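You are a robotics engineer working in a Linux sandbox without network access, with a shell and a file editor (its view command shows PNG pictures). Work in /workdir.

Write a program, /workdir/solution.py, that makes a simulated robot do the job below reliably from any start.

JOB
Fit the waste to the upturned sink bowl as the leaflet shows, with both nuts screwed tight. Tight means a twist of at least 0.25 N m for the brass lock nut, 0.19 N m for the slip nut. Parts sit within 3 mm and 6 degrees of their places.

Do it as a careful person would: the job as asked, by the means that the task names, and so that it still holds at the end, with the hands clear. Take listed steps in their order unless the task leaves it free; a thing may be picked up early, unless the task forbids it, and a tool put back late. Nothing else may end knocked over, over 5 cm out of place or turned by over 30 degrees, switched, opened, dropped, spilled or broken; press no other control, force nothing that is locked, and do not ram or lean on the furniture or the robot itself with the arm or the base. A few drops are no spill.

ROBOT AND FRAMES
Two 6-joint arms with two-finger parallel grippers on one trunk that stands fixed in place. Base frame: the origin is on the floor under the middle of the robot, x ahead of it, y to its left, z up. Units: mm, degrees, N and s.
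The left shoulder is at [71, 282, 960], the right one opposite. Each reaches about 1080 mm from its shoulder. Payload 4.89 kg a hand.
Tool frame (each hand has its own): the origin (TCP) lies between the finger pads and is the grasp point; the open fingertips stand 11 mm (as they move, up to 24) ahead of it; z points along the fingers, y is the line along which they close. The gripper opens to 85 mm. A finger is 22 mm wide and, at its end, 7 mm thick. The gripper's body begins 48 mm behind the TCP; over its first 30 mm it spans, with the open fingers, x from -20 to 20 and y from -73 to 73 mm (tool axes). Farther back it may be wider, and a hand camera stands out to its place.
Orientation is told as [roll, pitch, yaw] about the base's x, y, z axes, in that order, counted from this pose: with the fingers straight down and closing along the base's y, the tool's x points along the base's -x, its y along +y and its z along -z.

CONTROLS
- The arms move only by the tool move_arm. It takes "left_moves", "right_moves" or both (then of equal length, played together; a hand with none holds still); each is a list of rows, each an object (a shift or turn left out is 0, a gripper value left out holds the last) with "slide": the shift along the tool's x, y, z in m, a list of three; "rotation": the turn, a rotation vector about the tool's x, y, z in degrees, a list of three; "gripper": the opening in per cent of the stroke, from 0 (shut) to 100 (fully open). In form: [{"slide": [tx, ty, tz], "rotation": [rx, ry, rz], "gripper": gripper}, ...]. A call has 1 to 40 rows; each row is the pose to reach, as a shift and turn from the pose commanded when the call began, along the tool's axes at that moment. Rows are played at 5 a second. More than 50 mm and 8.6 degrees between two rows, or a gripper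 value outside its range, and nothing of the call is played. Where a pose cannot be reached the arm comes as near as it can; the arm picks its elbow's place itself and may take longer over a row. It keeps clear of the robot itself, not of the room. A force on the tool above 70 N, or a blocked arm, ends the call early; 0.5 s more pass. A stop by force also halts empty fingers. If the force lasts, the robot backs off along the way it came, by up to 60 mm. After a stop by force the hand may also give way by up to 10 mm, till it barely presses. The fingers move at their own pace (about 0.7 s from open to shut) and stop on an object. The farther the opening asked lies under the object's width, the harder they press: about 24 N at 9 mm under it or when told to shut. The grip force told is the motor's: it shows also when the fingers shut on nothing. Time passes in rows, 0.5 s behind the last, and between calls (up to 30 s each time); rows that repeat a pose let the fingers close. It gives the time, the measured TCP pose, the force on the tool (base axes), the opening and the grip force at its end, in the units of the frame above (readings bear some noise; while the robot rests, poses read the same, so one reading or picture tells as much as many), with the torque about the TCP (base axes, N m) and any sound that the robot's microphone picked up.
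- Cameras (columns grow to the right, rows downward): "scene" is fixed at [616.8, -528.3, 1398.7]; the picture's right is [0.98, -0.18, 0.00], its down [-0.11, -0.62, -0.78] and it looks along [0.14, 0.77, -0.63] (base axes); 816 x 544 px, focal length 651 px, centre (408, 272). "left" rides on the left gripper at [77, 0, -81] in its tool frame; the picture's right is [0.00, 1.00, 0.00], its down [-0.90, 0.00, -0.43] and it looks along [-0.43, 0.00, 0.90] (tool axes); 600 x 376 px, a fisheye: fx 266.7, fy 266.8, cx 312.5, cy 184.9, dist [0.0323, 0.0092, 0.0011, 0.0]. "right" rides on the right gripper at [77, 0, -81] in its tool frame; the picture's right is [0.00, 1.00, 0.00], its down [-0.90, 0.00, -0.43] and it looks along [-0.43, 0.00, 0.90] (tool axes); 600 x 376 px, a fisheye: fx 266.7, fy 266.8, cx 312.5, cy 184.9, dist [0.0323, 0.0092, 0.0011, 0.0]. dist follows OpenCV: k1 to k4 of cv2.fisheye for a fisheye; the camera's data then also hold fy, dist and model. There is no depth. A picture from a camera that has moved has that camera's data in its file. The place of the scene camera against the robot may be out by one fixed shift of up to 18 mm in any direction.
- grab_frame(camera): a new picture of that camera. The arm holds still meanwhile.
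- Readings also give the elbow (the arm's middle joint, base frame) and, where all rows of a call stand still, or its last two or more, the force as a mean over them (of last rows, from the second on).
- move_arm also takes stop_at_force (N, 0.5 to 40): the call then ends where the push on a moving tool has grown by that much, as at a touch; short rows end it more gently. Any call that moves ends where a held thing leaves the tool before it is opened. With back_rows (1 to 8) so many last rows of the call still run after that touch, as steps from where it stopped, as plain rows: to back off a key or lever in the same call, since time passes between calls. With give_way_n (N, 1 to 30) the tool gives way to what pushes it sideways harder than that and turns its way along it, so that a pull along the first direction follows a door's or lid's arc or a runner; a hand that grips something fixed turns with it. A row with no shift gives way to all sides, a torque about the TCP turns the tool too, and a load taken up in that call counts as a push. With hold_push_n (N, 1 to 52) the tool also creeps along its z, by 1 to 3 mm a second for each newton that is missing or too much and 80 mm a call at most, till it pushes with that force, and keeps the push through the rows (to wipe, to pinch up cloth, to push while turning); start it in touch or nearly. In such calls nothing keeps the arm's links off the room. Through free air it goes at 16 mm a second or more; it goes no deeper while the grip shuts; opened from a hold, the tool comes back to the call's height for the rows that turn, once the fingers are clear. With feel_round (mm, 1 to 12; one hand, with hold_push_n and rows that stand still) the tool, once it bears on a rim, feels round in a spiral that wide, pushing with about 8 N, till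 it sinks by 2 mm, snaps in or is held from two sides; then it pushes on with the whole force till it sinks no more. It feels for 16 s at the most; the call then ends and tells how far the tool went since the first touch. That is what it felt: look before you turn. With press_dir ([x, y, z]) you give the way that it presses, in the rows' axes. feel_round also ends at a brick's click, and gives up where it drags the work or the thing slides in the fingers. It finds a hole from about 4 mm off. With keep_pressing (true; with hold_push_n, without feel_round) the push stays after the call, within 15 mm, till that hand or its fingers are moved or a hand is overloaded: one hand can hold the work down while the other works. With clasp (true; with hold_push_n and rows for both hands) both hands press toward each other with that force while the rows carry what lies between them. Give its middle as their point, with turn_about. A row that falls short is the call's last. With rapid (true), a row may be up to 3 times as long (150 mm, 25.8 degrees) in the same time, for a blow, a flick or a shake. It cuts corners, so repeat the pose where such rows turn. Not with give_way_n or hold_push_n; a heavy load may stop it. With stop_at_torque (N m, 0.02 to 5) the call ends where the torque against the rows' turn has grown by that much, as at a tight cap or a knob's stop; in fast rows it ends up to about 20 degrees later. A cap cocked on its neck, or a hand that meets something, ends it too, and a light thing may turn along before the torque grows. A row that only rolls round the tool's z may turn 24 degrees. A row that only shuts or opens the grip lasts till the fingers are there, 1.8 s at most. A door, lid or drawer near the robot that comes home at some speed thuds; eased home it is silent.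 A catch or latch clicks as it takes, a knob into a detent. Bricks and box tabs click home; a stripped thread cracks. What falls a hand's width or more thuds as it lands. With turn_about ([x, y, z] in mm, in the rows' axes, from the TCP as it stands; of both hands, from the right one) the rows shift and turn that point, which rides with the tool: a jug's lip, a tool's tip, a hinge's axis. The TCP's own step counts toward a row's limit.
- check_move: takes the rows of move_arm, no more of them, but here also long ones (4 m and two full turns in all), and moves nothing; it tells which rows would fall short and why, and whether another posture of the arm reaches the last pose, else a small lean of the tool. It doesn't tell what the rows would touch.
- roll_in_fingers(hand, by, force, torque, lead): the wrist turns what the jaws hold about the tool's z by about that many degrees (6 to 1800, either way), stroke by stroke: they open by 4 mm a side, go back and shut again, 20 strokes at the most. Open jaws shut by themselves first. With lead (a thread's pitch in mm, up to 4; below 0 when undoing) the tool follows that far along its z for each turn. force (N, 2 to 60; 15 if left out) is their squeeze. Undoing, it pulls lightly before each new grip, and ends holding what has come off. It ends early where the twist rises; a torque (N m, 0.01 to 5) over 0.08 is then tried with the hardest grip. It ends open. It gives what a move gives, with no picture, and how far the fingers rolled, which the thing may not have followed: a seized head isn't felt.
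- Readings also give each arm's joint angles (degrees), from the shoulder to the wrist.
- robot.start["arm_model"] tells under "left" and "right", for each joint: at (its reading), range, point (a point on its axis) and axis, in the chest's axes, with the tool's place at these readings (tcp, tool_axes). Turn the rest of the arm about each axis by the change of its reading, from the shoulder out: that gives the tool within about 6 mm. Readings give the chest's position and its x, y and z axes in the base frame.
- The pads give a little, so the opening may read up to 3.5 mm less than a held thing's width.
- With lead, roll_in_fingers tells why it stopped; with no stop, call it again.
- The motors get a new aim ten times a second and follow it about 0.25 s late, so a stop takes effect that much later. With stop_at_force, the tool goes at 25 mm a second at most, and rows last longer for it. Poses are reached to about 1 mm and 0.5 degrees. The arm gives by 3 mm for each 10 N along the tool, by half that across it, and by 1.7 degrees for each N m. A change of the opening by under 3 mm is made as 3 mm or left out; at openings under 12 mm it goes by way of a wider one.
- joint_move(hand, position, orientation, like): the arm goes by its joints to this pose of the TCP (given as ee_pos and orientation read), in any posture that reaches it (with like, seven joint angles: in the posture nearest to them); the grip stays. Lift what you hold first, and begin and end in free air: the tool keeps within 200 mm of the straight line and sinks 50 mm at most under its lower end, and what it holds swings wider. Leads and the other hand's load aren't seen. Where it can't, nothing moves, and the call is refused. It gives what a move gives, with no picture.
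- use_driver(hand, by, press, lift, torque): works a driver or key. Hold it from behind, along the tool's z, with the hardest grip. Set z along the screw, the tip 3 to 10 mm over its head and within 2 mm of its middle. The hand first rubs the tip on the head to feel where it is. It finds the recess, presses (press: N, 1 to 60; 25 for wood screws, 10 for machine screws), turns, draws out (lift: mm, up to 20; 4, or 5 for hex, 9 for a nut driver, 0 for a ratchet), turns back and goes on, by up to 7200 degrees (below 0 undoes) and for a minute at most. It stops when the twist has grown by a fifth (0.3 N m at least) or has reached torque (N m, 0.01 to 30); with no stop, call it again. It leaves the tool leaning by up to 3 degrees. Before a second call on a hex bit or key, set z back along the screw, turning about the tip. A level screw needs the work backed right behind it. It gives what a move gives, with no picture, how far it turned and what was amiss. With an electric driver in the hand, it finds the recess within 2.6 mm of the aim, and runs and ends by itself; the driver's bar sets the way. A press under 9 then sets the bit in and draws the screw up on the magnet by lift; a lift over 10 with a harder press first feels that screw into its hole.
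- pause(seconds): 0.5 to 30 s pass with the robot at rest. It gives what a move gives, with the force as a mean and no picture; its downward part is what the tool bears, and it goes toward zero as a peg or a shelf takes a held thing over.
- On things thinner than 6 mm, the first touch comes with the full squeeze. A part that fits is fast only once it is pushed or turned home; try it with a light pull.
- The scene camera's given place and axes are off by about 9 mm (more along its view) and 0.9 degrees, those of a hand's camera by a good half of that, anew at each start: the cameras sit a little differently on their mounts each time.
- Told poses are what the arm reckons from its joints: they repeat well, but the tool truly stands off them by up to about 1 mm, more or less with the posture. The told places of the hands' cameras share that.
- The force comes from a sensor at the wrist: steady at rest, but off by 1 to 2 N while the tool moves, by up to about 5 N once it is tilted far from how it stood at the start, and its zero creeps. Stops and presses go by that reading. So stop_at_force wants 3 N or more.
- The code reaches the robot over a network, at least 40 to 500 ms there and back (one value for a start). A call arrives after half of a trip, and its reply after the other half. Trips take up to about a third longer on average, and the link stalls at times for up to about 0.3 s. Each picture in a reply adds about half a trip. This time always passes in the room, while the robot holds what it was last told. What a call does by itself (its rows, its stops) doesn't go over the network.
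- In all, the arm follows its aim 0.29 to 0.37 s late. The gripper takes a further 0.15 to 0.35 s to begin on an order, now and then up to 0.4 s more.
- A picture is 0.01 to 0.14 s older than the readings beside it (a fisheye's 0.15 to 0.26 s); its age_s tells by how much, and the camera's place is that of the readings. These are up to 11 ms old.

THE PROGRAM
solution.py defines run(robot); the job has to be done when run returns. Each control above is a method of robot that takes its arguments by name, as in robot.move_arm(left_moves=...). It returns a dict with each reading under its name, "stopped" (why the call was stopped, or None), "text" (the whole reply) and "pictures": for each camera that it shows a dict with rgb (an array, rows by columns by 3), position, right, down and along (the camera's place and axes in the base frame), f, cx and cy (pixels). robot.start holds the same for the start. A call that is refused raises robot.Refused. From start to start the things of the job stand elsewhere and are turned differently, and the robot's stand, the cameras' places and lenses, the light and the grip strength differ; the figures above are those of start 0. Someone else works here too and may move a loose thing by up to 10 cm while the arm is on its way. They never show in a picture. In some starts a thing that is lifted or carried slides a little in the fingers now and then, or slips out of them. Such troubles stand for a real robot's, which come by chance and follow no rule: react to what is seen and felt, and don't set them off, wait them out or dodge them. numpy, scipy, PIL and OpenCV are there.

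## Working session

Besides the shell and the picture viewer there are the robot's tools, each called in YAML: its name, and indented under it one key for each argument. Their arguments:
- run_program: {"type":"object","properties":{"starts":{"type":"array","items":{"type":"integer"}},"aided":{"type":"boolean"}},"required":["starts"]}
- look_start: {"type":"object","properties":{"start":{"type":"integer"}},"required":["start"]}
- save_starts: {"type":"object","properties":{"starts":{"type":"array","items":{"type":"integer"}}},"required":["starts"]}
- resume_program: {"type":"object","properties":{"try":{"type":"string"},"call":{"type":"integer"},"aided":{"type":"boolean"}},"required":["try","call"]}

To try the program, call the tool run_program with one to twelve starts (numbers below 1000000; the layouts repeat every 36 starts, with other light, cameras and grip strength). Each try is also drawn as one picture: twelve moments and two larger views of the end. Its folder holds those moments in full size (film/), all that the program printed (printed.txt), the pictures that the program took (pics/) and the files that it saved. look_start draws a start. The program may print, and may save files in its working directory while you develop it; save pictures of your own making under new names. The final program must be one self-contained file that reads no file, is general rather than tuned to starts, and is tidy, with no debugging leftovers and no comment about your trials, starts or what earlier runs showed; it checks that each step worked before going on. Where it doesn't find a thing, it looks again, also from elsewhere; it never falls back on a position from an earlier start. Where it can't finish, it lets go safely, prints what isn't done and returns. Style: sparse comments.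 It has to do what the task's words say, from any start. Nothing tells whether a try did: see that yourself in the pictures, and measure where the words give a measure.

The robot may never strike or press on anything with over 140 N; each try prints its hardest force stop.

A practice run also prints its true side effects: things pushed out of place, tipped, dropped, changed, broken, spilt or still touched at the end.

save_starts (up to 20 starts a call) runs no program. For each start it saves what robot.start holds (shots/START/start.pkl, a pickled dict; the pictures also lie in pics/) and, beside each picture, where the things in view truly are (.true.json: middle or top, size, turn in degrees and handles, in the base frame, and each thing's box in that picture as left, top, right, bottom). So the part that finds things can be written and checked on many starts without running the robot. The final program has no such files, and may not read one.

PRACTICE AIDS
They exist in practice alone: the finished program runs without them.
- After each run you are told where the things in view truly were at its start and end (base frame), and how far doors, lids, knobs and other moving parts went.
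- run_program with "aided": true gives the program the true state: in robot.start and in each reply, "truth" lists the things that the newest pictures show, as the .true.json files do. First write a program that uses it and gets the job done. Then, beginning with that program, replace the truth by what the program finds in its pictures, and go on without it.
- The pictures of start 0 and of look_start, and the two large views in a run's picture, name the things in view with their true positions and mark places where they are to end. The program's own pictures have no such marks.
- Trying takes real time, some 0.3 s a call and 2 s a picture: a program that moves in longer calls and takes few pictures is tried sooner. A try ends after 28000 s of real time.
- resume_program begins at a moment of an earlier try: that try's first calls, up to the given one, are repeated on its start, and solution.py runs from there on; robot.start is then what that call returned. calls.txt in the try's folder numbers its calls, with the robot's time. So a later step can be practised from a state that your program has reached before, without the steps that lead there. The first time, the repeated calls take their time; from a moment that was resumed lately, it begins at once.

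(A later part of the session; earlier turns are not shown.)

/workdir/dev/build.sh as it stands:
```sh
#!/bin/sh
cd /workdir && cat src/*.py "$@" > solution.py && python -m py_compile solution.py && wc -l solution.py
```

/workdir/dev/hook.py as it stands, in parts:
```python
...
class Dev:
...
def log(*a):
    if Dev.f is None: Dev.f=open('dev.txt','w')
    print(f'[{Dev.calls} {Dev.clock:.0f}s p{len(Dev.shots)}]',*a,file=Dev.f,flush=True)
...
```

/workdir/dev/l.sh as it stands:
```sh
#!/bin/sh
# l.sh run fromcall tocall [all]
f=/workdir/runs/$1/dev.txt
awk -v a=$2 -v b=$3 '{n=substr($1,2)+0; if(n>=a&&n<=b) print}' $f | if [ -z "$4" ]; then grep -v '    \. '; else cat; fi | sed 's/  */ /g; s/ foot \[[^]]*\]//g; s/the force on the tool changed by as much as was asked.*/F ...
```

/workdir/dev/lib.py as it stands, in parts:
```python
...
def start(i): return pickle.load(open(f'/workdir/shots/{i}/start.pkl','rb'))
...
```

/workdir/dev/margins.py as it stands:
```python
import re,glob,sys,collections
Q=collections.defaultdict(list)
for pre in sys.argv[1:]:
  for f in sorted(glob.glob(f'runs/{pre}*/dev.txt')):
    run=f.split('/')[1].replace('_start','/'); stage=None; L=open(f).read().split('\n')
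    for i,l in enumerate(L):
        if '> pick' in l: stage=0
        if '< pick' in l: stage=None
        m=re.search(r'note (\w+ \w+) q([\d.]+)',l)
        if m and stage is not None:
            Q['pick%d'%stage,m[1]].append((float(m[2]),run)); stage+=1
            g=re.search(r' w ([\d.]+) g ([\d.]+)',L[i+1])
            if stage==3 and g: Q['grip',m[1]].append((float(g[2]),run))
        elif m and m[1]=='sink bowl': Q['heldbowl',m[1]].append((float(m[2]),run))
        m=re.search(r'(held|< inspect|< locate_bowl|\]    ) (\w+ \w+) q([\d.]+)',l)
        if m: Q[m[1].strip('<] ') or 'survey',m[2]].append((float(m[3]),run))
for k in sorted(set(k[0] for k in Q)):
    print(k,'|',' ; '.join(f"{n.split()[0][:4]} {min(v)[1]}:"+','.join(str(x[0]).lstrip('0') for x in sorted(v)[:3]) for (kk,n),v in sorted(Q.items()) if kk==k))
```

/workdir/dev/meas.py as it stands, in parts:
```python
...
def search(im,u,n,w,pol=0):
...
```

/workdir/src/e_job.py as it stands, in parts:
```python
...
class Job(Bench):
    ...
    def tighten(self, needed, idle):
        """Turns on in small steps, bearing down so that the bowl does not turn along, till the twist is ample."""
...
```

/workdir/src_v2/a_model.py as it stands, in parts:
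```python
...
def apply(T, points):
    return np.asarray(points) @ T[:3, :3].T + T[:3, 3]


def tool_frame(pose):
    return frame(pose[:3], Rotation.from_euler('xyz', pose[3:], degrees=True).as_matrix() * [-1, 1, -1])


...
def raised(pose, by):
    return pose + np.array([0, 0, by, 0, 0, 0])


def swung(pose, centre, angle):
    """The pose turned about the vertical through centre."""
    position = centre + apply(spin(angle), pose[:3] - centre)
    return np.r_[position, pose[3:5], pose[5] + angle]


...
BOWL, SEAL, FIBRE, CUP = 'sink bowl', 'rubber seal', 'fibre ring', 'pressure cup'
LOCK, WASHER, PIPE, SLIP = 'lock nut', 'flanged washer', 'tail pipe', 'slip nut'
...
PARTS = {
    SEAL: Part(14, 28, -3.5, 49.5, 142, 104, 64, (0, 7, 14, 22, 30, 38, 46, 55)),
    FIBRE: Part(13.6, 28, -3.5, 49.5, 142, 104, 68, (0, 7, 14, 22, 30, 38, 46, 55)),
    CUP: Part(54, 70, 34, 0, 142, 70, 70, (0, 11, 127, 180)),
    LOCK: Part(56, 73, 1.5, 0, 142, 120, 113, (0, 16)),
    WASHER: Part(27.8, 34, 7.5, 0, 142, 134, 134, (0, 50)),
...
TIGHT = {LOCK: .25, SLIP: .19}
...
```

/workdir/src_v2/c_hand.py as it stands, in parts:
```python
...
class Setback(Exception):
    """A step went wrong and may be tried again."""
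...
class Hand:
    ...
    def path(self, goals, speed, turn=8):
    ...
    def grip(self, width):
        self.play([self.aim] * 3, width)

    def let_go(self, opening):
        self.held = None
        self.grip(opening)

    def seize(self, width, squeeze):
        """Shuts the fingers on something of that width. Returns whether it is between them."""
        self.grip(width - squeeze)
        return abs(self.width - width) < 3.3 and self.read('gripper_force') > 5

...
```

run_program:
  starts: [100,101,102,103,104,105]

```text
start 100: the program ran to its end; ended at 748 s after 313 calls; force stops 0; side effects: none; picture: runs/026_start100/film.png
truly, at the start (base frame, mm): rubber seal middle [721.0, 213.0, 758.0], turned -92.0 degrees; fibre ring middle [865.0, 208.0, 757.0], turned -92.0 degrees; pressure cup middle [877.0, -280.0, 761.0], turned -90.0 degrees; flanged washer middle [641.0, -56.0, 749.0], turned 143.0 degrees; tail pipe middle [671.0, -176.0, 772.0], turned 20.0 degrees; brass lock nut middle [754.0, -208.0, 745.0], turned 12.0 degrees; slip nut middle [648.0, -291.0, 748.0], turned 27.0 degrees; chamber gasket middle [740.0, -436.0, 758.0], turned -89.0 degrees; gasket board middle [815.0, -435.0, 748.0], turned -89.0 degrees; ring board middle [793.0, 210.0, 748.0], turned -92.0 degrees; knurled hub nut middle [683.0, -672.0, 751.0], turned -89.0 degrees; splash guard middle [895.0, -435.0, 767.0], turned -89.0 degrees; steel turntable middle [780.0, -671.0, 749.0], turned -89.0 degrees; grind ring middle [894.0, -580.0, 757.0], turned -89.0 degrees; upturned sink bowl middle [801.0, -21.0, 811.0], turned -89.0 degrees
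truly, at the end (base frame, mm): rubber seal middle [803.0, -20.0, 806.0], turned -112.0 degrees; fibre ring middle [802.0, -21.0, 809.0], turned -113.0 degrees; pressure cup middle [803.0, -21.0, 831.0], turned -73.0 degrees; flanged washer middle [803.0, -20.0, 883.0], turned 142.0 degrees; tail pipe middle [802.0, -20.0, 917.0], turned 29.0 degrees; brass lock nut middle [803.0, -20.0, 858.0], turned 30.0 degrees; slip nut middle [803.0, -20.0, 882.0], turned 27.0 degrees

start 101: the program ran to its end; ended at 796 s after 321 calls; force stops 0; side effects: none; picture: runs/026_start101/film.png
truly, at the start (base frame, mm): rubber seal middle [640.0, 328.0, 757.0], turned -77.0 degrees; fibre ring middle [781.0, 359.0, 756.0], turned -77.0 degrees; pressure cup middle [906.0, -65.0, 760.0], turned -61.0 degrees; flanged washer middle [790.0, -64.0, 748.0], turned 104.0 degrees; tail pipe middle [639.0, 106.0, 771.0], turned -94.0 degrees; brass lock nut middle [682.0, -30.0, 744.0], turned -7.0 degrees; slip nut middle [765.0, -151.0, 747.0], turned -161.0 degrees; ring board middle [711.0, 344.0, 747.0], turned -77.0 degrees; chamber gasket middle [822.0, -251.0, 757.0], turned -76.0 degrees; upturned sink bowl middle [788.0, 168.0, 810.0], turned -76.0 degrees
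truly, at the end (base frame, mm): rubber seal middle [789.0, 167.0, 805.0], turned -107.0 degrees; fibre ring middle [788.0, 168.0, 808.0], turned -107.0 degrees; pressure cup middle [789.0, 167.0, 830.0], turned -43.0 degrees; tail pipe middle [788.0, 167.0, 916.0], turned -82.0 degrees; brass lock nut middle [788.0, 167.0, 857.0], turned -18.0 degrees; slip nut middle [788.0, 167.0, 881.0], turned -138.0 degrees

start 102: the program ran to its end; ended at 855 s after 358 calls; force stops 0; side effects: none; picture: runs/026_start102/film.png
truly, at the start (base frame, mm): rubber seal middle [704.0, 99.0, 749.0], turned -87.0 degrees; fibre ring middle [848.0, 106.0, 748.0], turned -87.0 degrees; pressure cup middle [806.0, -283.0, 752.0], turned -92.0 degrees; flanged washer middle [897.0, -371.0, 740.0], turned 64.0 degrees; tail pipe middle [707.0, -328.0, 763.0], turned 30.0 degrees; brass lock nut middle [623.0, -244.0, 736.0], turned -75.0 degrees; slip nut middle [626.0, -366.0, 739.0], turned -70.0 degrees; ring board middle [776.0, 102.0, 739.0], turned -87.0 degrees; upturned sink bowl middle [772.0, -89.0, 802.0], turned -92.0 degrees; chamber gasket middle [689.0, -501.0, 749.0], turned -92.0 degrees
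truly, at the end (base frame, mm): rubber seal middle [775.0, -90.0, 797.0], turned -94.0 degrees; fibre ring middle [774.0, -91.0, 800.0], turned -125.0 degrees; pressure cup middle [775.0, -90.0, 822.0], turned -67.0 degrees; tail pipe middle [774.0, -90.0, 908.0], turned 50.0 degrees; brass lock nut middle [774.0, -90.0, 849.0], turned -89.0 degrees; slip nut middle [774.0, -90.0, 873.0], turned -61.0 degrees
Trying again: the part slipped out of the fingers.

start 103: the program ran to its end; ended at 882 s after 329 calls; force stops 0; side effects: none; picture: runs/026_start103/film.png
truly, at the start (base frame, mm): rubber seal middle [807.0, 50.0, 766.0], turned -93.0 degrees; fibre ring middle [950.0, 41.0, 765.0], turned -93.0 degrees; pressure cup middle [904.0, -398.0, 769.0], turned -90.0 degrees; flanged washer middle [783.0, -438.0, 757.0], turned -143.0 degrees; tail pipe middle [716.0, -169.0, 780.0], turned 131.0 degrees; brass lock nut middle [751.0, -302.0, 753.0], turned -102.0 degrees; slip nut middle [705.0, -408.0, 756.0], turned -96.0 degrees; ring board middle [879.0, 46.0, 756.0], turned -93.0 degrees
truly, at the end (base frame, mm): rubber seal middle [876.0, -152.0, 814.0], turned -79.0 degrees; fibre ring middle [875.0, -152.0, 817.0], turned -80.0 degrees; pressure cup middle [875.0, -152.0, 839.0], turned -75.0 degrees; flanged washer middle [875.0, -152.0, 891.0], turned -129.0 degrees; tail pipe middle [875.0, -152.0, 925.0], turned 129.0 degrees; brass lock nut middle [875.0, -152.0, 866.0], turned -82.0 degrees; slip nut middle [875.0, -152.0, 890.0], turned -68.0 degrees
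Trying again: the part slipped out of the fingers.

start 104: the program ran to its end; ended at 936 s after 395 calls; force stops 0; side effects: none; picture: runs/026_start104/film.png
truly, at the start (base frame, mm): rubber seal middle [436.0, 91.0, 750.0], turned -35.0 degrees; fibre ring middle [518.0, 210.0, 749.0], turned -35.0 degrees; pressure cup middle [883.0, -36.0, 754.0], turned -33.0 degrees; flanged washer middle [600.0, -123.0, 741.0], turned 6.0 degrees; tail pipe middle [714.0, -187.0, 765.0], turned -106.0 degrees; brass lock nut middle [789.0, -239.0, 737.0], turned 67.0 degrees; slip nut middle [813.0, -127.0, 741.0], turned 159.0 degrees; sink waste leaflet middle [798.0, 235.0, 865.0], turned -34.0 degrees; upturned sink bowl middle [660.0, 28.0, 803.0], turned -34.0 degrees; ring board middle [477.0, 151.0, 740.0], turned -35.0 degrees
truly, at the end (base frame, mm): rubber seal middle [660.0, 28.0, 798.0], turned -48.0 degrees; fibre ring middle [659.0, 29.0, 801.0], turned -115.0 degrees; pressure cup middle [659.0, 29.0, 823.0], turned -25.0 degrees; flanged washer middle [660.0, 28.0, 875.0], turned 11.0 degrees; tail pipe middle [660.0, 28.0, 909.0], turned -92.0 degrees; brass lock nut middle [659.0, 28.0, 850.0], turned -82.0 degrees; slip nut middle [659.0, 28.0, 874.0], turned 179.0 degrees
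Trying again: the part slipped out of the fingers.
Trying again: the part slipped out of the fingers.

start 105: the program ran to its end; ended at 888 s after 360 calls; force stops 0; side effects: none; picture: runs/026_start105/film.png
truly, at the start (base frame, mm): rubber seal middle [782.0, 314.0, 758.0], turned -69.0 degrees; fibre ring middle [917.0, 365.0, 757.0], turned -69.0 degrees; pressure cup middle [994.0, -106.0, 762.0], turned -92.0 degrees; flanged washer middle [875.0, -84.0, 750.0], turned -63.0 degrees; tail pipe middle [856.0, -165.0, 773.0], turned 107.0 degrees; brass lock nut middle [795.0, -65.0, 745.0], turned -75.0 degrees; slip nut middle [781.0, -171.0, 749.0], turned 96.0 degrees
truly, at the end (base frame, mm): rubber seal middle [890.0, 124.0, 806.0], turned -99.0 degrees; fibre ring middle [889.0, 124.0, 809.0], turned -100.0 degrees; pressure cup middle [889.0, 125.0, 832.0], turned -67.0 degrees; tail pipe middle [889.0, 125.0, 917.0], turned 129.0 degrees; brass lock nut middle [889.0, 125.0, 858.0], turned -81.0 degrees; slip nut middle [889.0, 125.0, 882.0], turned 137.0 degrees
Trying again: the part slipped out of the fingers.
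```

```bash
cd /workdir && python dev/sum.py 026; python dev/margins.py 026; for d in runs/026_*; do echo $d; grep -n -B3 -A14 'left the tool' $d/dev.txt | grep -v '^\d*-.*    \. ' | grep -E 'left the tool|< (inspect|find|identify)|> (place|pick)' | cut -c1-200; done
```

```text
100 [33, 173, 63, 44, 175, 40, 39, 181] press1 held7 tight2 [0.43, 0.33]  808 cpu 42 MB 291
101 [34, 183, 40, 59, 197, 40, 43, 200] press2 held7 tight2 [0.42, 0.36]  877 cpu 45 MB 282
102 [35, 170, 62, 130, 189, 44, 41, 184] slip1 miss1 press2 held7 find2 tight2 [0.45, 0.34]  886 cpu 56 MB 314
103 [40, 187, 45, 118, 194, 51, 46, 201] slip1 press1 held7 find1 tight2 [0.56, 0.36]  855 cpu 50 MB 312
104 [35, 149, 59, 121, 270, 42, 67, 193] slip2 miss1 press1 held7 find3 tight3 [0.1, 0.53, 0.36]  1061 cpu 58 MB 328
105 [36, 171, 42, 153, 208, 40, 45, 192] slip1 miss1 press1 held7 find2 tight2 [0.5, 0.34]  922 cpu 55 MB 317
grip | fibr 026/104:16.6,17.0,17.4 ; flan 026/102:17.1,17.3,17.5 ; lock 026/104:16.0,17.2,17.5 ; pres 026/104:15.9,16.2,17.2 ; rubb 026/103:13.4,16.6,17.5 ; slip 026/104:15.9,17.9,18.1 ; tail 026/104:16.0,17.5,17.8
held | fibr 026/103:.8,.83,.84 ; flan 026/103:.77,.79,.82 ; lock 026/101:.87,.88,.92 ; pres 026/103:.73,.74,.76 ; rubb 026/100:.83,.83,.84 ; slip 026/102:.74,.77,.78 ; tail 026/103:.71,.72,.72
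heldbowl | sink 026/104:.68,.69,.7
inspect | fibr 026/101:.91,.92,.92 ; flan 026/103:.88,.88,.9 ; lock 026/103:.84,.85,.85 ; pres 026/103:.71,.75,.75 ; rubb 026/100:.76,.77,.83 ; slip 026/103:.46,.62,.65 ; tail 026/103:.71,.74,.75
locate_bowl | sink 026/101:.57,.57,.58
pick0 | fibr 026/103:.91,.94,.94 ; flan 026/102:.83,.86,.89 ; lock 026/104:.88,.89,.93 ; pres 026/104:.86,.87,.87 ; rubb 026/105:.82,.83,.86 ; slip 026/105:.87,.9,.92 ; tail 026/104:.2,.7,.74
pick1 | fibr 026/103:.8,.92,.92 ; flan 026/100:.81,.86,.89 ; lock 026/103:.9,.91,.92 ; pres 026/102:.02,.09,.8 ; rubb 026/105:.79,.83,.83 ; slip 026/104:.88,.89,.89 ; tail 026/104:.81,.85,.88
pick2 | fibr 026/103:.82,.89,.9 ; flan 026/100:.67,.67,.7 ; lock 026/101:.91,.91,.91 ; pres 026/102:.81,.82,.83 ; rubb 026/103:.75,.79,.85 ; slip 026/103:.86,.87,.88 ; tail 026/104:.78,.79,.85
survey | fibr 026/102:.88,.88,.89 ; flan 026/100:.75,.77,.79 ; gree 026/101:.93,.93,.93 ; lock 026/104:.83,.89,.89 ; pres 026/105:.87,.88,.9 ; rubb 026/105:.81,.82,.83 ; slip 026/102:.87,.89,.92 ; spla 026/102:.56,.69,.71 ; tail 026/103:.76,.76,.77
runs/026_start100
runs/026_start101
runs/026_start102
137:[107 283s p31]     . r 5  [807.6, -282.4, 815.1] [0.0, -0.1, 10.4] F [-0.25, -0.29, 0.11] T [0.06, 0.0, -0.01] w 50.4 g 0.0 stopped in row 5 (right hand): the held thing left the tool; the command
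runs/026_start103
132-[100 292s p27] > place ['pressure cup']
133:[101 294s p27]     . r 27  [896.5, -339.5, 843.2] [-0.1, -0.2, 4.3] F [0.3, 0.4, 0.3] T [-0.05, 0.05, 0.01] w 50.2 g 0.1 stopped in row 6 (right hand): the held thing left the tool; the commanded 
runs/026_start104
133:[105 276s p31]     . r 5  [883.1, -34.6, 816.6] [-0.1, -0.2, 29.9] F [-0.06, 0.42, -0.1] T [-0.09, 0.01, 0.0] w 49.5 g 0.0 stopped in row 5 (right hand): the held thing left the tool; the commande
195-[156 380s p49] > place ['lock nut']
196:[157 385s p49]     . r 30  [687.8, -29.3, 914.1] [-0.3, 0.2, 24.1] F [0.7, 0.6, 0.2] T [-0.11, 0.11, 0.0] w 47.3 g 0.0 stopped in row 23 (right hand): the held thing left the tool; the commanded p
runs/026_start105
135-[104 282s p29] > place ['pressure cup']
136:[105 285s p29]     . r 26  [951.6, -25.6, 879.2] [0.0, -27.2, 11.8] F [0.7, -0.1, -0.3] T [0.04, 0.06, 0.03] w 49.9 g 0.2 stopped in row 10 (right hand): the held thing left the tool; the commandegrep: warning: stray \ before d
grep: warning: stray \ before d
grep: warning: stray \ before d
grep: warning: stray \ before d
grep: warning: stray \ before d
grep: warning: stray \ before d
```

View /workdir/runs/026_start104/film.png

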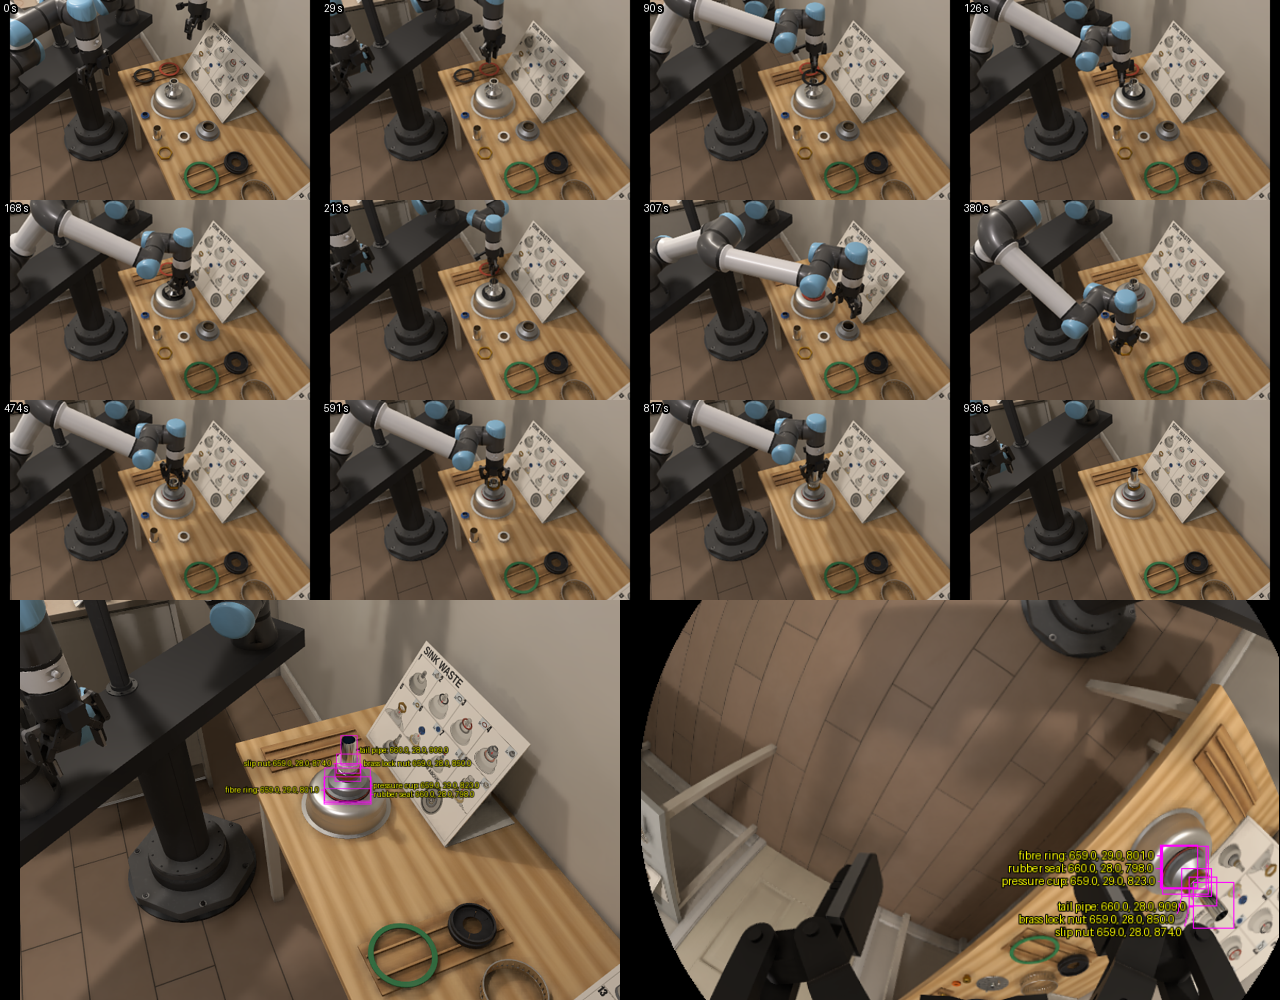

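```bash
cd /workdir && python - <<'E'
import re,glob
for f in sorted(glob.glob('runs/0[12]*/dev.txt')):
    part=None; out=[]
    for l in open(f):
        m=re.search(r"> fit \['(.*)'\]",l)
        if m: part=m[1]
        if 'left the tool' in l: out.append(part)
    if out: print(f.split('/')[1],out)
E
W=200 dev/l.sh runs/026_start103 300 329 all | tail -50
```

```text
016_start2 ['lock nut', 'tail pipe']
016_start33 ['flanged washer']
017_start0 ['rubber seal']
017_start11 ['lock nut']
019_start0 ['pressure cup']
020_start27 [None]
022_start21 ['rubber seal']
023_start11 ['flanged washer', 'flanged washer', 'flanged washer']
023_start45 ['lock nut']
025_start11 ['slip nut']
025_start45 ['fibre ring', 'fibre ring', 'pressure cup', 'slip nut']
025_start61 ['pressure cup']
026_start102 ['pressure cup']
026_start103 ['pressure cup']
026_start104 ['pressure cup', 'lock nut']
026_start105 ['pressure cup']awk: fatal: cannot open file `/workdir/runs/runs/026_start103/dev.txt' for reading: No such file or directory
```

```bash
cd /workdir && W=200 dev/l.sh 026_start103 305 329 all | tail -32; grep -A22 '> tighten' runs/026_start104/dev.txt | head -40 | cut -c1-170
```

```text
[305 820s p68] . r 18 [875.3, -152.1, 912.6] [0.3, 0.1, 63.2] F [-0.03, 0.36, -0.08] T [-0.05, 0.02, 0.01] w 66.9 g 0.1 
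[306 822s p68] . r 3 [875.2, -152.1, 912.9] [0.3, 0.1, 63.2] F [0.28, 0.39, -0.01] T [-0.03, 0.07, 0.0] w 54.0 g 24.4 
[307 827s p68] . r 18 {'stop_at_torque': 0.15} [875.1, -152.1, 912.0] [0.0, 0.1, -56.7] F [-0.4, 0.1, 2.3] T [-0.04, -0.09, 0.04] w 54.0 g 24.8 
[308 829s p68] . r 3 [875.2, -152.1, 911.1] [0.0, 0.1, -56.7] F [-0.42, 0.59, 0.31] T [-0.11, -0.08, 0.02] w 66.9 g 0.1 
[309 833s p68] . r 18 [875.3, -151.9, 913.2] [0.2, 0.0, 63.4] F [-0.53, 0.43, 0.01] T [-0.04, -0.1, 0.0] w 66.9 g 0.0 
[310 835s p68] . r 3 [875.3, -151.9, 913.4] [0.2, 0.0, 63.3] F [-0.52, 0.49, 0.35] T [-0.06, -0.07, 0.0] w 54.0 g 25.0 
[311 840s p68] . r 18 {'stop_at_torque': 0.15} [875.3, -152.3, 912.7] [0.1, 0.2, -57.0] F [-0.7, -0.1, 2.5] T [-0.03, -0.1, 0.04] w 54.0 g 25.0 
[312 842s p68] . r 3 [875.0, -152.2, 911.8] [0.1, 0.2, -57.0] F [-0.39, 0.47, 1.0] T [-0.07, -0.06, 0.02] w 66.9 g 0.1 
[313 847s p68] . r 18 [875.2, -152.1, 913.4] [0.3, 0.1, 63.3] F [-0.63, 0.5, -0.33] T [-0.06, -0.12, 0.01] w 66.9 g 0.1 
[314 849s p68] . r 3 [875.2, -152.0, 913.5] [0.3, 0.1, 63.3] F [-0.66, 0.48, -0.14] T [-0.04, -0.07, 0.02] w 54.0 g 25.0 
[315 853s p68] . r 18 {'stop_at_torque': 0.15} [875.3, -152.2, 912.7] [0.2, 0.1, -41.5] F [-0.7, 1.2, 0.6] T [-0.12, -0.16, -0.19] w 54.0 g 24.9 stopped in row 17 (right hand): the torque grew by the 
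[315 853s p68] > tighten []
[316 855s p68] . r 3 [875.3, -152.2, 912.7] [0.2, 0.0, -43.5] F [-0.42, -0.04, 4.8] T [-0.07, 0.05, 0.27] w 54.0 g 25.1 
[317 857s p68] . r 3 [875.3, -152.2, 912.7] [0.2, -0.1, -46.1] F [-0.55, 0.69, 7.06] T [-0.19, 0.04, 0.3] w 54.0 g 25.0 
[318 858s p68] . r 3 [875.2, -152.2, 912.7] [0.2, -0.2, -49.0] F [-1.41, 0.08, 5.67] T [-0.11, -0.16, 0.35] w 54.0 g 25.0 
[319 860s p68] . r 3 [875.2, -152.1, 912.6] [0.2, -0.2, -51.9] F [-1.01, 0.92, 4.56] T [-0.22, -0.04, 0.36] w 54.0 g 24.7 
[320 861s p68] . r 2 [875.2, -152.2, 912.6] [0.2, -0.2, -51.9] F [-0.7, 1.0, -0.6] T [-0.21, -0.13, 0.35] w 54.0 g 24.5 
[320 861s p68] < tighten True
[321 863s p68] . r 3 [875.3, -152.3, 912.7] [0.2, 0.2, -52.8] F [-1.09, -0.06, -0.49] T [0.02, -0.2, 0.01] w 66.9 g 0.0 
[321 863s p68] < screw 133
[322 866s p68] . r 7 [875.4, -152.0, 1004.0] [0.2, 0.2, -52.8] F [-0.94, 0.66, 0.43] T [-0.08, -0.1, 0.0] w 66.9 g 0.1 
[323 867s p68] . r 3 [875.5, -152.0, 1001.8] [0.1, -0.3, -53.3] F [-0.32, 0.81, -0.34] T [-0.14, -0.04, 0.01] w 66.9 g 0.1 
[324 870s p68] . r 10 [874.9, -152.7, 1028.0] [-0.1, -18.2, -16.9] F [-0.16, 0.83, -0.98] T [-0.14, -0.1, -0.06] w 84.7 g 0.1 
[326 875s p69] . r 13 [875.8, -152.9, 1027.6] [-0.1, -18.0, 53.3] F [-0.44, 0.14, -0.98] T [0.0, -0.07, -0.01] w 84.7 g 0.1 
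[327 875s p70] < locate_bowl sink bowl q0.64 tilt 0.0
[327 875s p70] < inspect slip nut q0.62 tilt 0.1 0s
[328 877s p70] . r 3 [875.8, -152.8, 1027.6] [-0.1, -18.0, 53.3] F [-0.21, -0.12, -0.78] T [0.04, -0.08, 0.0] w 84.7 g 0.0 
[329 882s p70] . r 19 [389.8, -419.7, 1100.7] [0.0, 0.1, 0.1] F [-0.84, 0.85, -0.38] T [-0.13, -0.02, -0.01] w 84.7 g 0.2 
[329 882s p70] real 855 cpu 50 MB 312
[229 571s p64] > tighten []
[230 573s p64]     . r 3  [659.6, 28.3, 868.4] [0.0, 0.0, -26.5] F [-1.22, -0.06, 10.73] T [-0.14, -0.03, 0.09] w 56.1 g 26.5   
[231 574s p64]     . r 3  [659.6, 28.3, 868.4] [0.0, 0.0, -29.6] F [-1.92, -0.8, 10.78] T [-0.05, -0.19, 0.07] w 56.1 g 27.2   
[232 576s p64]     . r 3  [659.6, 28.3, 868.4] [0.1, -0.1, -32.7] F [-1.19, -0.45, 10.58] T [-0.19, 0.14, 0.1] w 56.1 g 26.9   
[233 577s p64]     . r 3  [659.6, 28.3, 868.3] [0.0, -0.2, -35.7] F [-2.62, -1.54, 11.23] T [0.11, -0.25, 0.08] w 56.1 g 26.8   
[234 579s p64]     . r 3  [659.6, 28.3, 868.3] [0.1, -0.2, -38.5] F [-2.56, -0.88, 10.71] T [-0.15, 0.18, 0.1] w 56.1 g 27.0   
[235 580s p64]     . r 3  [659.6, 28.3, 868.3] [0.1, -0.3, -41.6] F [-1.63, -1.02, 11.74] T [-0.23, 0.45, 0.1] w 56.1 g 26.9   
[236 582s p64]     . r 3  [659.6, 28.3, 868.2] [0.1, -0.4, -44.7] F [-1.87, -0.65, 10.53] T [-0.34, 0.39, 0.1] w 56.1 g 26.8   
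[237 583s p64]     . r 3  [659.6, 28.3, 868.2] [0.0, -0.3, -47.8] F [-1.94, -0.2, 10.02] T [-0.02, -0.28, 0.07] w 56.1 g 26.5   
[238 585s p64]     . r 3  [659.6, 28.3, 868.2] [0.1, -0.4, -50.9] F [-1.03, 0.14, 9.21] T [-0.39, 0.36, 0.1] w 56.1 g 26.4   
[239 586s p64]     . r 3  [659.6, 28.3, 868.1] [0.1, -0.2, -53.6] F [-1.61, -0.18, 9.11] T [-0.06, -0.35, 0.07] w 56.1 g 27.0   
[240 588s p64]     . r 3  [659.6, 28.3, 868.1] [0.1, -0.2, -56.7] F [-1.65, -0.24, 9.57] T [-0.36, 0.43, 0.09] w 56.1 g 27.1   
[241 589s p64]     . r 3  [659.6, 28.3, 868.0] [0.1, -0.2, -59.7] F [-1.28, -0.37, 8.52] T [-0.19, 0.34, 0.1] w 56.1 g 26.9   
[242 591s p64]     . r 3  [659.6, 28.3, 868.0] [0.1, -0.3, -62.7] F [-1.18, -1.49, 8.97] T [0.17, -0.3, 0.07] w 56.1 g 26.8   
[243 592s p64]     . r 3  [659.6, 28.3, 868.0] [0.1, -0.3, -65.7] F [-1.01, -0.67, 8.41] T [0.02, 0.2, 0.06] w 56.1 g 26.6   
[244 594s p64]     . r 2  [659.6, 28.3, 868.0] [0.1, -0.3, -65.7] F [-1.9, -1.2, 6.6] T [0.06, 0.13, 0.01] w 56.1 g 26.9   
[244 594s p64] < tighten False
[245 598s p64]     . r 3  [659.3, 28.2, 868.9] [0.0, -0.3, -65.7] F [0.14, 0.04, 0.27] T [-0.13, 0.08, 0.03] w 73.3 g 0.0   
[246 604s p64]     . r 25  [659.3, 28.3, 868.0] [-0.1, 0.1, 114.1] F [-0.04, 0.3, -0.17] T [-0.05, -0.01, 0.02] w 73.3 g 0.0   
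[247 606s p64]     . r 3  [659.1, 28.2, 868.1] [0.0, 0.1, 114.1] F [-0.23, 0.02, 0.5] T [0.06, -0.19, 0.02] w 56.1 g 27.3   
[248 610s p64]     . r 18 {'stop_at_torque': 0.15} [659.0, 28.0, 867.4] [0.1, 0.2, 30.5] F [0.3, -0.7, 1.8] T [0.5, 0.37, -0.17] w 56.1 g 27.1 stopped in row 14 (right ha
[248 610s p64] > tighten []
[249 612s p64]     . r 3  [658.9, 28.0, 867.4] [0.1, 0.2, 28.7] F [-1.16, -0.87, 5.94] T [0.07, 0.12, 0.24] w 56.1 g 27.0   
[250 613s p64]     . r 3  [658.9, 28.0, 867.3] [0.1, 0.2, 25.9] F [-1.52, -0.63, 6.71] T [0.38, 0.16, 0.2] w 56.1 g 26.8   
[251 614s p64]     . r 3  [658.9, 28.0, 867.3] [0.1, 0.2, 23.0] F [-0.43, -0.79, 6.07] T [-0.04, 0.01, 0.34] w 56.1 g 27.0   
[252 616s p64]     . r 3  [658.9, 28.0, 867.3] [0.0, 0.1, 20.0] F [-1.0, -0.87, 6.37] T [-0.28, -0.05, 0.36] w 56.1 g 26.4   
[253 617s p64]     . r 3  [658.9, 28.0, 867.2] [0.0, 0.1, 17.1] F [-1.03, -0.66, 6.77] T [0.31, 0.0, 0.34] w 56.1 g 26.8   
[254 619s p64]     . r 3  [658.9, 28.0, 867.2] [0.0, 0.1, 14.2] F [-1.51, -0.46, 6.19] T [-0.49, -0.18, 0.39] w 56.1 g 27.1   
[255 620s p64]     . r 3  [658.9, 28.1, 867.2] [0.0, 0.0, 11.3] F [-0.87, -0.8, 6.11] T [-0.25, 0.0, 0.45] w 56.1 g 26.8   
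[256 622s p64]     . r 3  [658.9, 28.1, 867.1] [0.0, 0.0, 8.4] F [-1.54, -0.82, 6.77] T [-0.29, 0.03, 0.53] w 56.1 g 26.9   
[257 623s p64]     . r 2  [658.9, 28.1, 867.1] [0.0, 0.0, 8.3] F [-0.4, 0.1, 1.5] T [-0.11, 0.07, 0.37] w 56.1 g 27.5   
[257 623s p64] < tighten True
[258 625s p64]     . r 3  [658.9, 28.1, 867.1] [0.0, 0.0, 7.7] F [-0.07, 0.4, 0.78] T [-0.13, 0.01, 0.02] w 73.3 g 0.0   
[258 625s p64] < screw 113
[259 627s p64]     . r 5  [658.9, 28.1, 920.9] [0.0, 0.0, 7.7] F [-0.42, 0.34, -0.17] T [-0.08, -0.06, 0.03] w 73.3 g 0.0   
[260 629s p64]     . r 7  [660.0, 27.6, 946.0] [-0.1, -17.7, 2.7] F [0.57, 0.22, 0.74] T [-0.08, 0.09, -0.01] w 85.1 g 0.1   
[262 633s p65]     . r 13  [660.0, 28.0, 946.4] [0.3, -17.8, 72.5] F [-0.43, -0.35, -1.03] T [0.07, -0.02, 0.01] w 85.1 g 0.1   
[263 634s p65]     . r 3  [659.9, 28.1, 944.0] [0.0, -18.2, 72.1] F [-0.35, 0.01, -0.51] T [0.02, -0.02, 0.04] w 85.1 g 0.2   
[264 634s p66] < locate_bowl sink bowl q0.71 foot [658.82  28.79 732.06] tilt 0.0
[264 634s p66] < inspect lock nut q0.85 foot [658.83  28.29 845.48] tilt 0.3 0s
```

```bash
cd /workdir && cat dev/x2.py; grep -h 'pressure cup q' runs/0*/dev.txt | grep -o 'true z [0-9]* tilt [0-9.]*' | awk '{print int($5)}' | sort -n | uniq -c; python - <<'E'
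import re,glob
for f in sorted(glob.glob('runs/0[12]*/dev.txt')):
    part=None; t0=0
    for l in open(f):
        m=re.search(r"> fit \['(.*)'\]",l)
        if m: part=m[1]
        m=re.search(r'locate_bowl sink bowl q[\d.]+ foot \[([^\]]*)\]',l)
        if m: b=[float(x) for x in m[1].split()]
        if 'left the tool' in l:
            p=[float(x) for x in re.search(r'\[([-\d.]+, [-\d.]+, [-\d.]+)\]',l)[1].split(',')]
            print(f.split('/')[1],part,'dist',round(((p[0]-b[0])**2+(p[1]-b[1])**2)**.5),'h',round(p[2]-b[2]))
E
```

```text
# drop experiment without assembly
import random
class X: arm=False; rng=None
_play=Hand.play
def play(self,poses,width=None,**o):
    if X.arm and Dev.job.held and len(poses)>4:
        X.arm=False; k=X.rng.randrange(1,min(len(poses),38)-2); w=self.width
        steps=[inv(tool_frame(self.aim))@tool_frame(p) for p in poses[:k+2]]
        rows=[{'slide':(T[:3,3]/1000).round(6).tolist(),'rotation':Rotation.from_matrix(T[:3,:3]).as_rotvec(degrees=True).round(4).tolist()} for T in steps]
        rows[k-1]['gripper']=(w+7)/.85
        self.reading=self.robot.move_arm(**{self.side+'_moves':rows}); self.aim=poses[k+1]
        log('DROP',Dev.job.held.name,'row',k,'of',len(poses),'foot',(apply(tool_frame(poses[k]),Dev.job.held.foot)-Dev.job.bowl.foot).round(0))
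        raise Dropped('test')
    return _play(self,poses,width,**o)
Hand.play=play
def run(robot):
    X.rng=random.Random(str(robot.start['left_ee_pos'])+str(robot.start['pictures']['scene']['position'])+SEED)
    job=Job(robot); job.survey()
    for name in NAMES:
        try:
            job.measured_by=None
            job.aim_at_work=lambda last=None: None
            job.fetch(name); X.arm=True
            try: job.travel(job.holding_over(job.hand,job.held,job.bowl.foot[:2],PARTS[name].entry+20))
            except Dropped: job.let_go(PARTS[name].opening)
            job.withdraw()
            t=job.inspect(name)
            if t: log('RESULT on waste',err(t)); job.loose[name]=t; continue
            job.fetch(name); job.check_held(); log('RESULT ok',name)
            job.set_down(job.free_place(job.hand,job.held,job.homes[name],0) or job.origin)
        except Setback as e:
            log('RESULT FAIL',name,e,Dev.T.get(TN.get(name,name),{}).get('centre')-job.bowl.foot,Dev.T.get(TN.get(name,name),{}).get('tilt'))
            try: job.withdraw()
            except Setback: pass
        except Exception: log('RESULT CRASH',traceback.format_exc()); job.held=None; job.withdraw()
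SEED='a'; NAMES=[PIPE,WASHER,SLIP,LOCK,CUP,FIBRE,SEAL]
    334 0
     38 1
      5 11
      4 22
016_start2 lock nut dist 253 h 164
016_start2 tail pipe dist 212 h 92
016_start33 flanged washer dist 209 h 159
017_start0 rubber seal dist 314 h 179
017_start11 lock nut dist 211 h 133
019_start0 pressure cup dist 173 h 126
020_start27 None dist 224 h 53
022_start21 rubber seal dist 202 h 67
023_start11 flanged washer dist 326 h 43
023_start11 flanged washer dist 326 h 40
023_start11 flanged washer dist 312 h 62
023_start45 lock nut dist 191 h 52
025_start11 slip nut dist 234 h 53
025_start45 fibre ring dist 257 h 67
025_start45 fibre ring dist 101 h 116
025_start45 pressure cup dist 162 h 135
025_start45 slip nut dist 141 h 105
025_start61 pressure cup dist 176 h 126
026_start102 pressure cup dist 196 h 85
026_start103 pressure cup dist 188 h 95
026_start104 pressure cup dist 232 h 84
026_start104 lock nut dist 64 h 182
026_start105 pressure cup dist 164 h 139
```

```bash
cd /workdir && cat > dev/x4.py <<'E'

# drops during the real job, and a measurement of the twist that undoes each nut
import random
class X: arm=False; rng=None; dropped=set(); undone=set()
_play=Hand.play
def play(self,poses,width=None,**o):
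    if X.arm and self.held and len(poses)>6:
        X.arm=False; k=X.rng.randrange(len(poses)//3,min(len(poses),38)-2); w=self.width
        steps=[inv(tool_frame(self.aim))@tool_frame(p) for p in poses[:k+2]]
        rows=[{'slide':(T[:3,3]/1000).round(6).tolist(),'rotation':Rotation.from_matrix(T[:3,:3]).as_rotvec(degrees=True).round(4).tolist()} for T in steps]
        rows[k-2]['gripper']=(w+7)/.85
        self.reading=self.robot.move_arm(**{self.side+'_moves':rows}); self.aim=poses[k+1]
        log('DROP',self.held.name,'row',k,'of',len(poses),'foot',(apply(tool_frame(poses[k]),self.held.foot)-Dev.job.bowl.foot).round(0))
        self.let_go(PARTS[self.held.name].opening)
        raise Setback('test')
    return _play(self,poses,width,**o)
Hand.play=play
_place=Job.place
def place(self,name):
    if X.rng is None: X.rng=random.Random(str(self.robot.start['pictures']['scene']['position'])+SEED)
    if name not in X.dropped and X.rng.random()<PROB[name]: X.arm=True
    X.dropped.add(name)
    return _place(self,name)
Job.place=place
_screw=Job.screw
def screw(self,nut):
    h=_screw(self,nut)
    if UNDO and nut.name not in X.undone:
        X.undone.add(nut.name); hand=self.hand; idle=hand.twist; start=hand.aim; tw=[]
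        hand.seize(PARTS[nut.name].width,12)
        for a in np.arange(1.5,16,1.5):
            hand.play([raised(swung(start,self.bowl.foot,a),-1)]*3); tw.append(round(hand.twist-idle,2))
        log('UNDO',nut.name,[float(x) for x in tw])
        hand.play(hand.path([start],10)); self.tighten(TIGHT[nut.name],idle); hand.grip(PARTS[nut.name].opening)
    return h
Job.screw=screw
SEED='a'; UNDO=True; PROB={SEAL:.4,FIBRE:.4,CUP:.8,LOCK:.7,WASHER:.7,PIPE:.8,SLIP:.8}
E
dev/build.sh dev/hook.py dev/x4.py
```

```text
1426 solution.py
```

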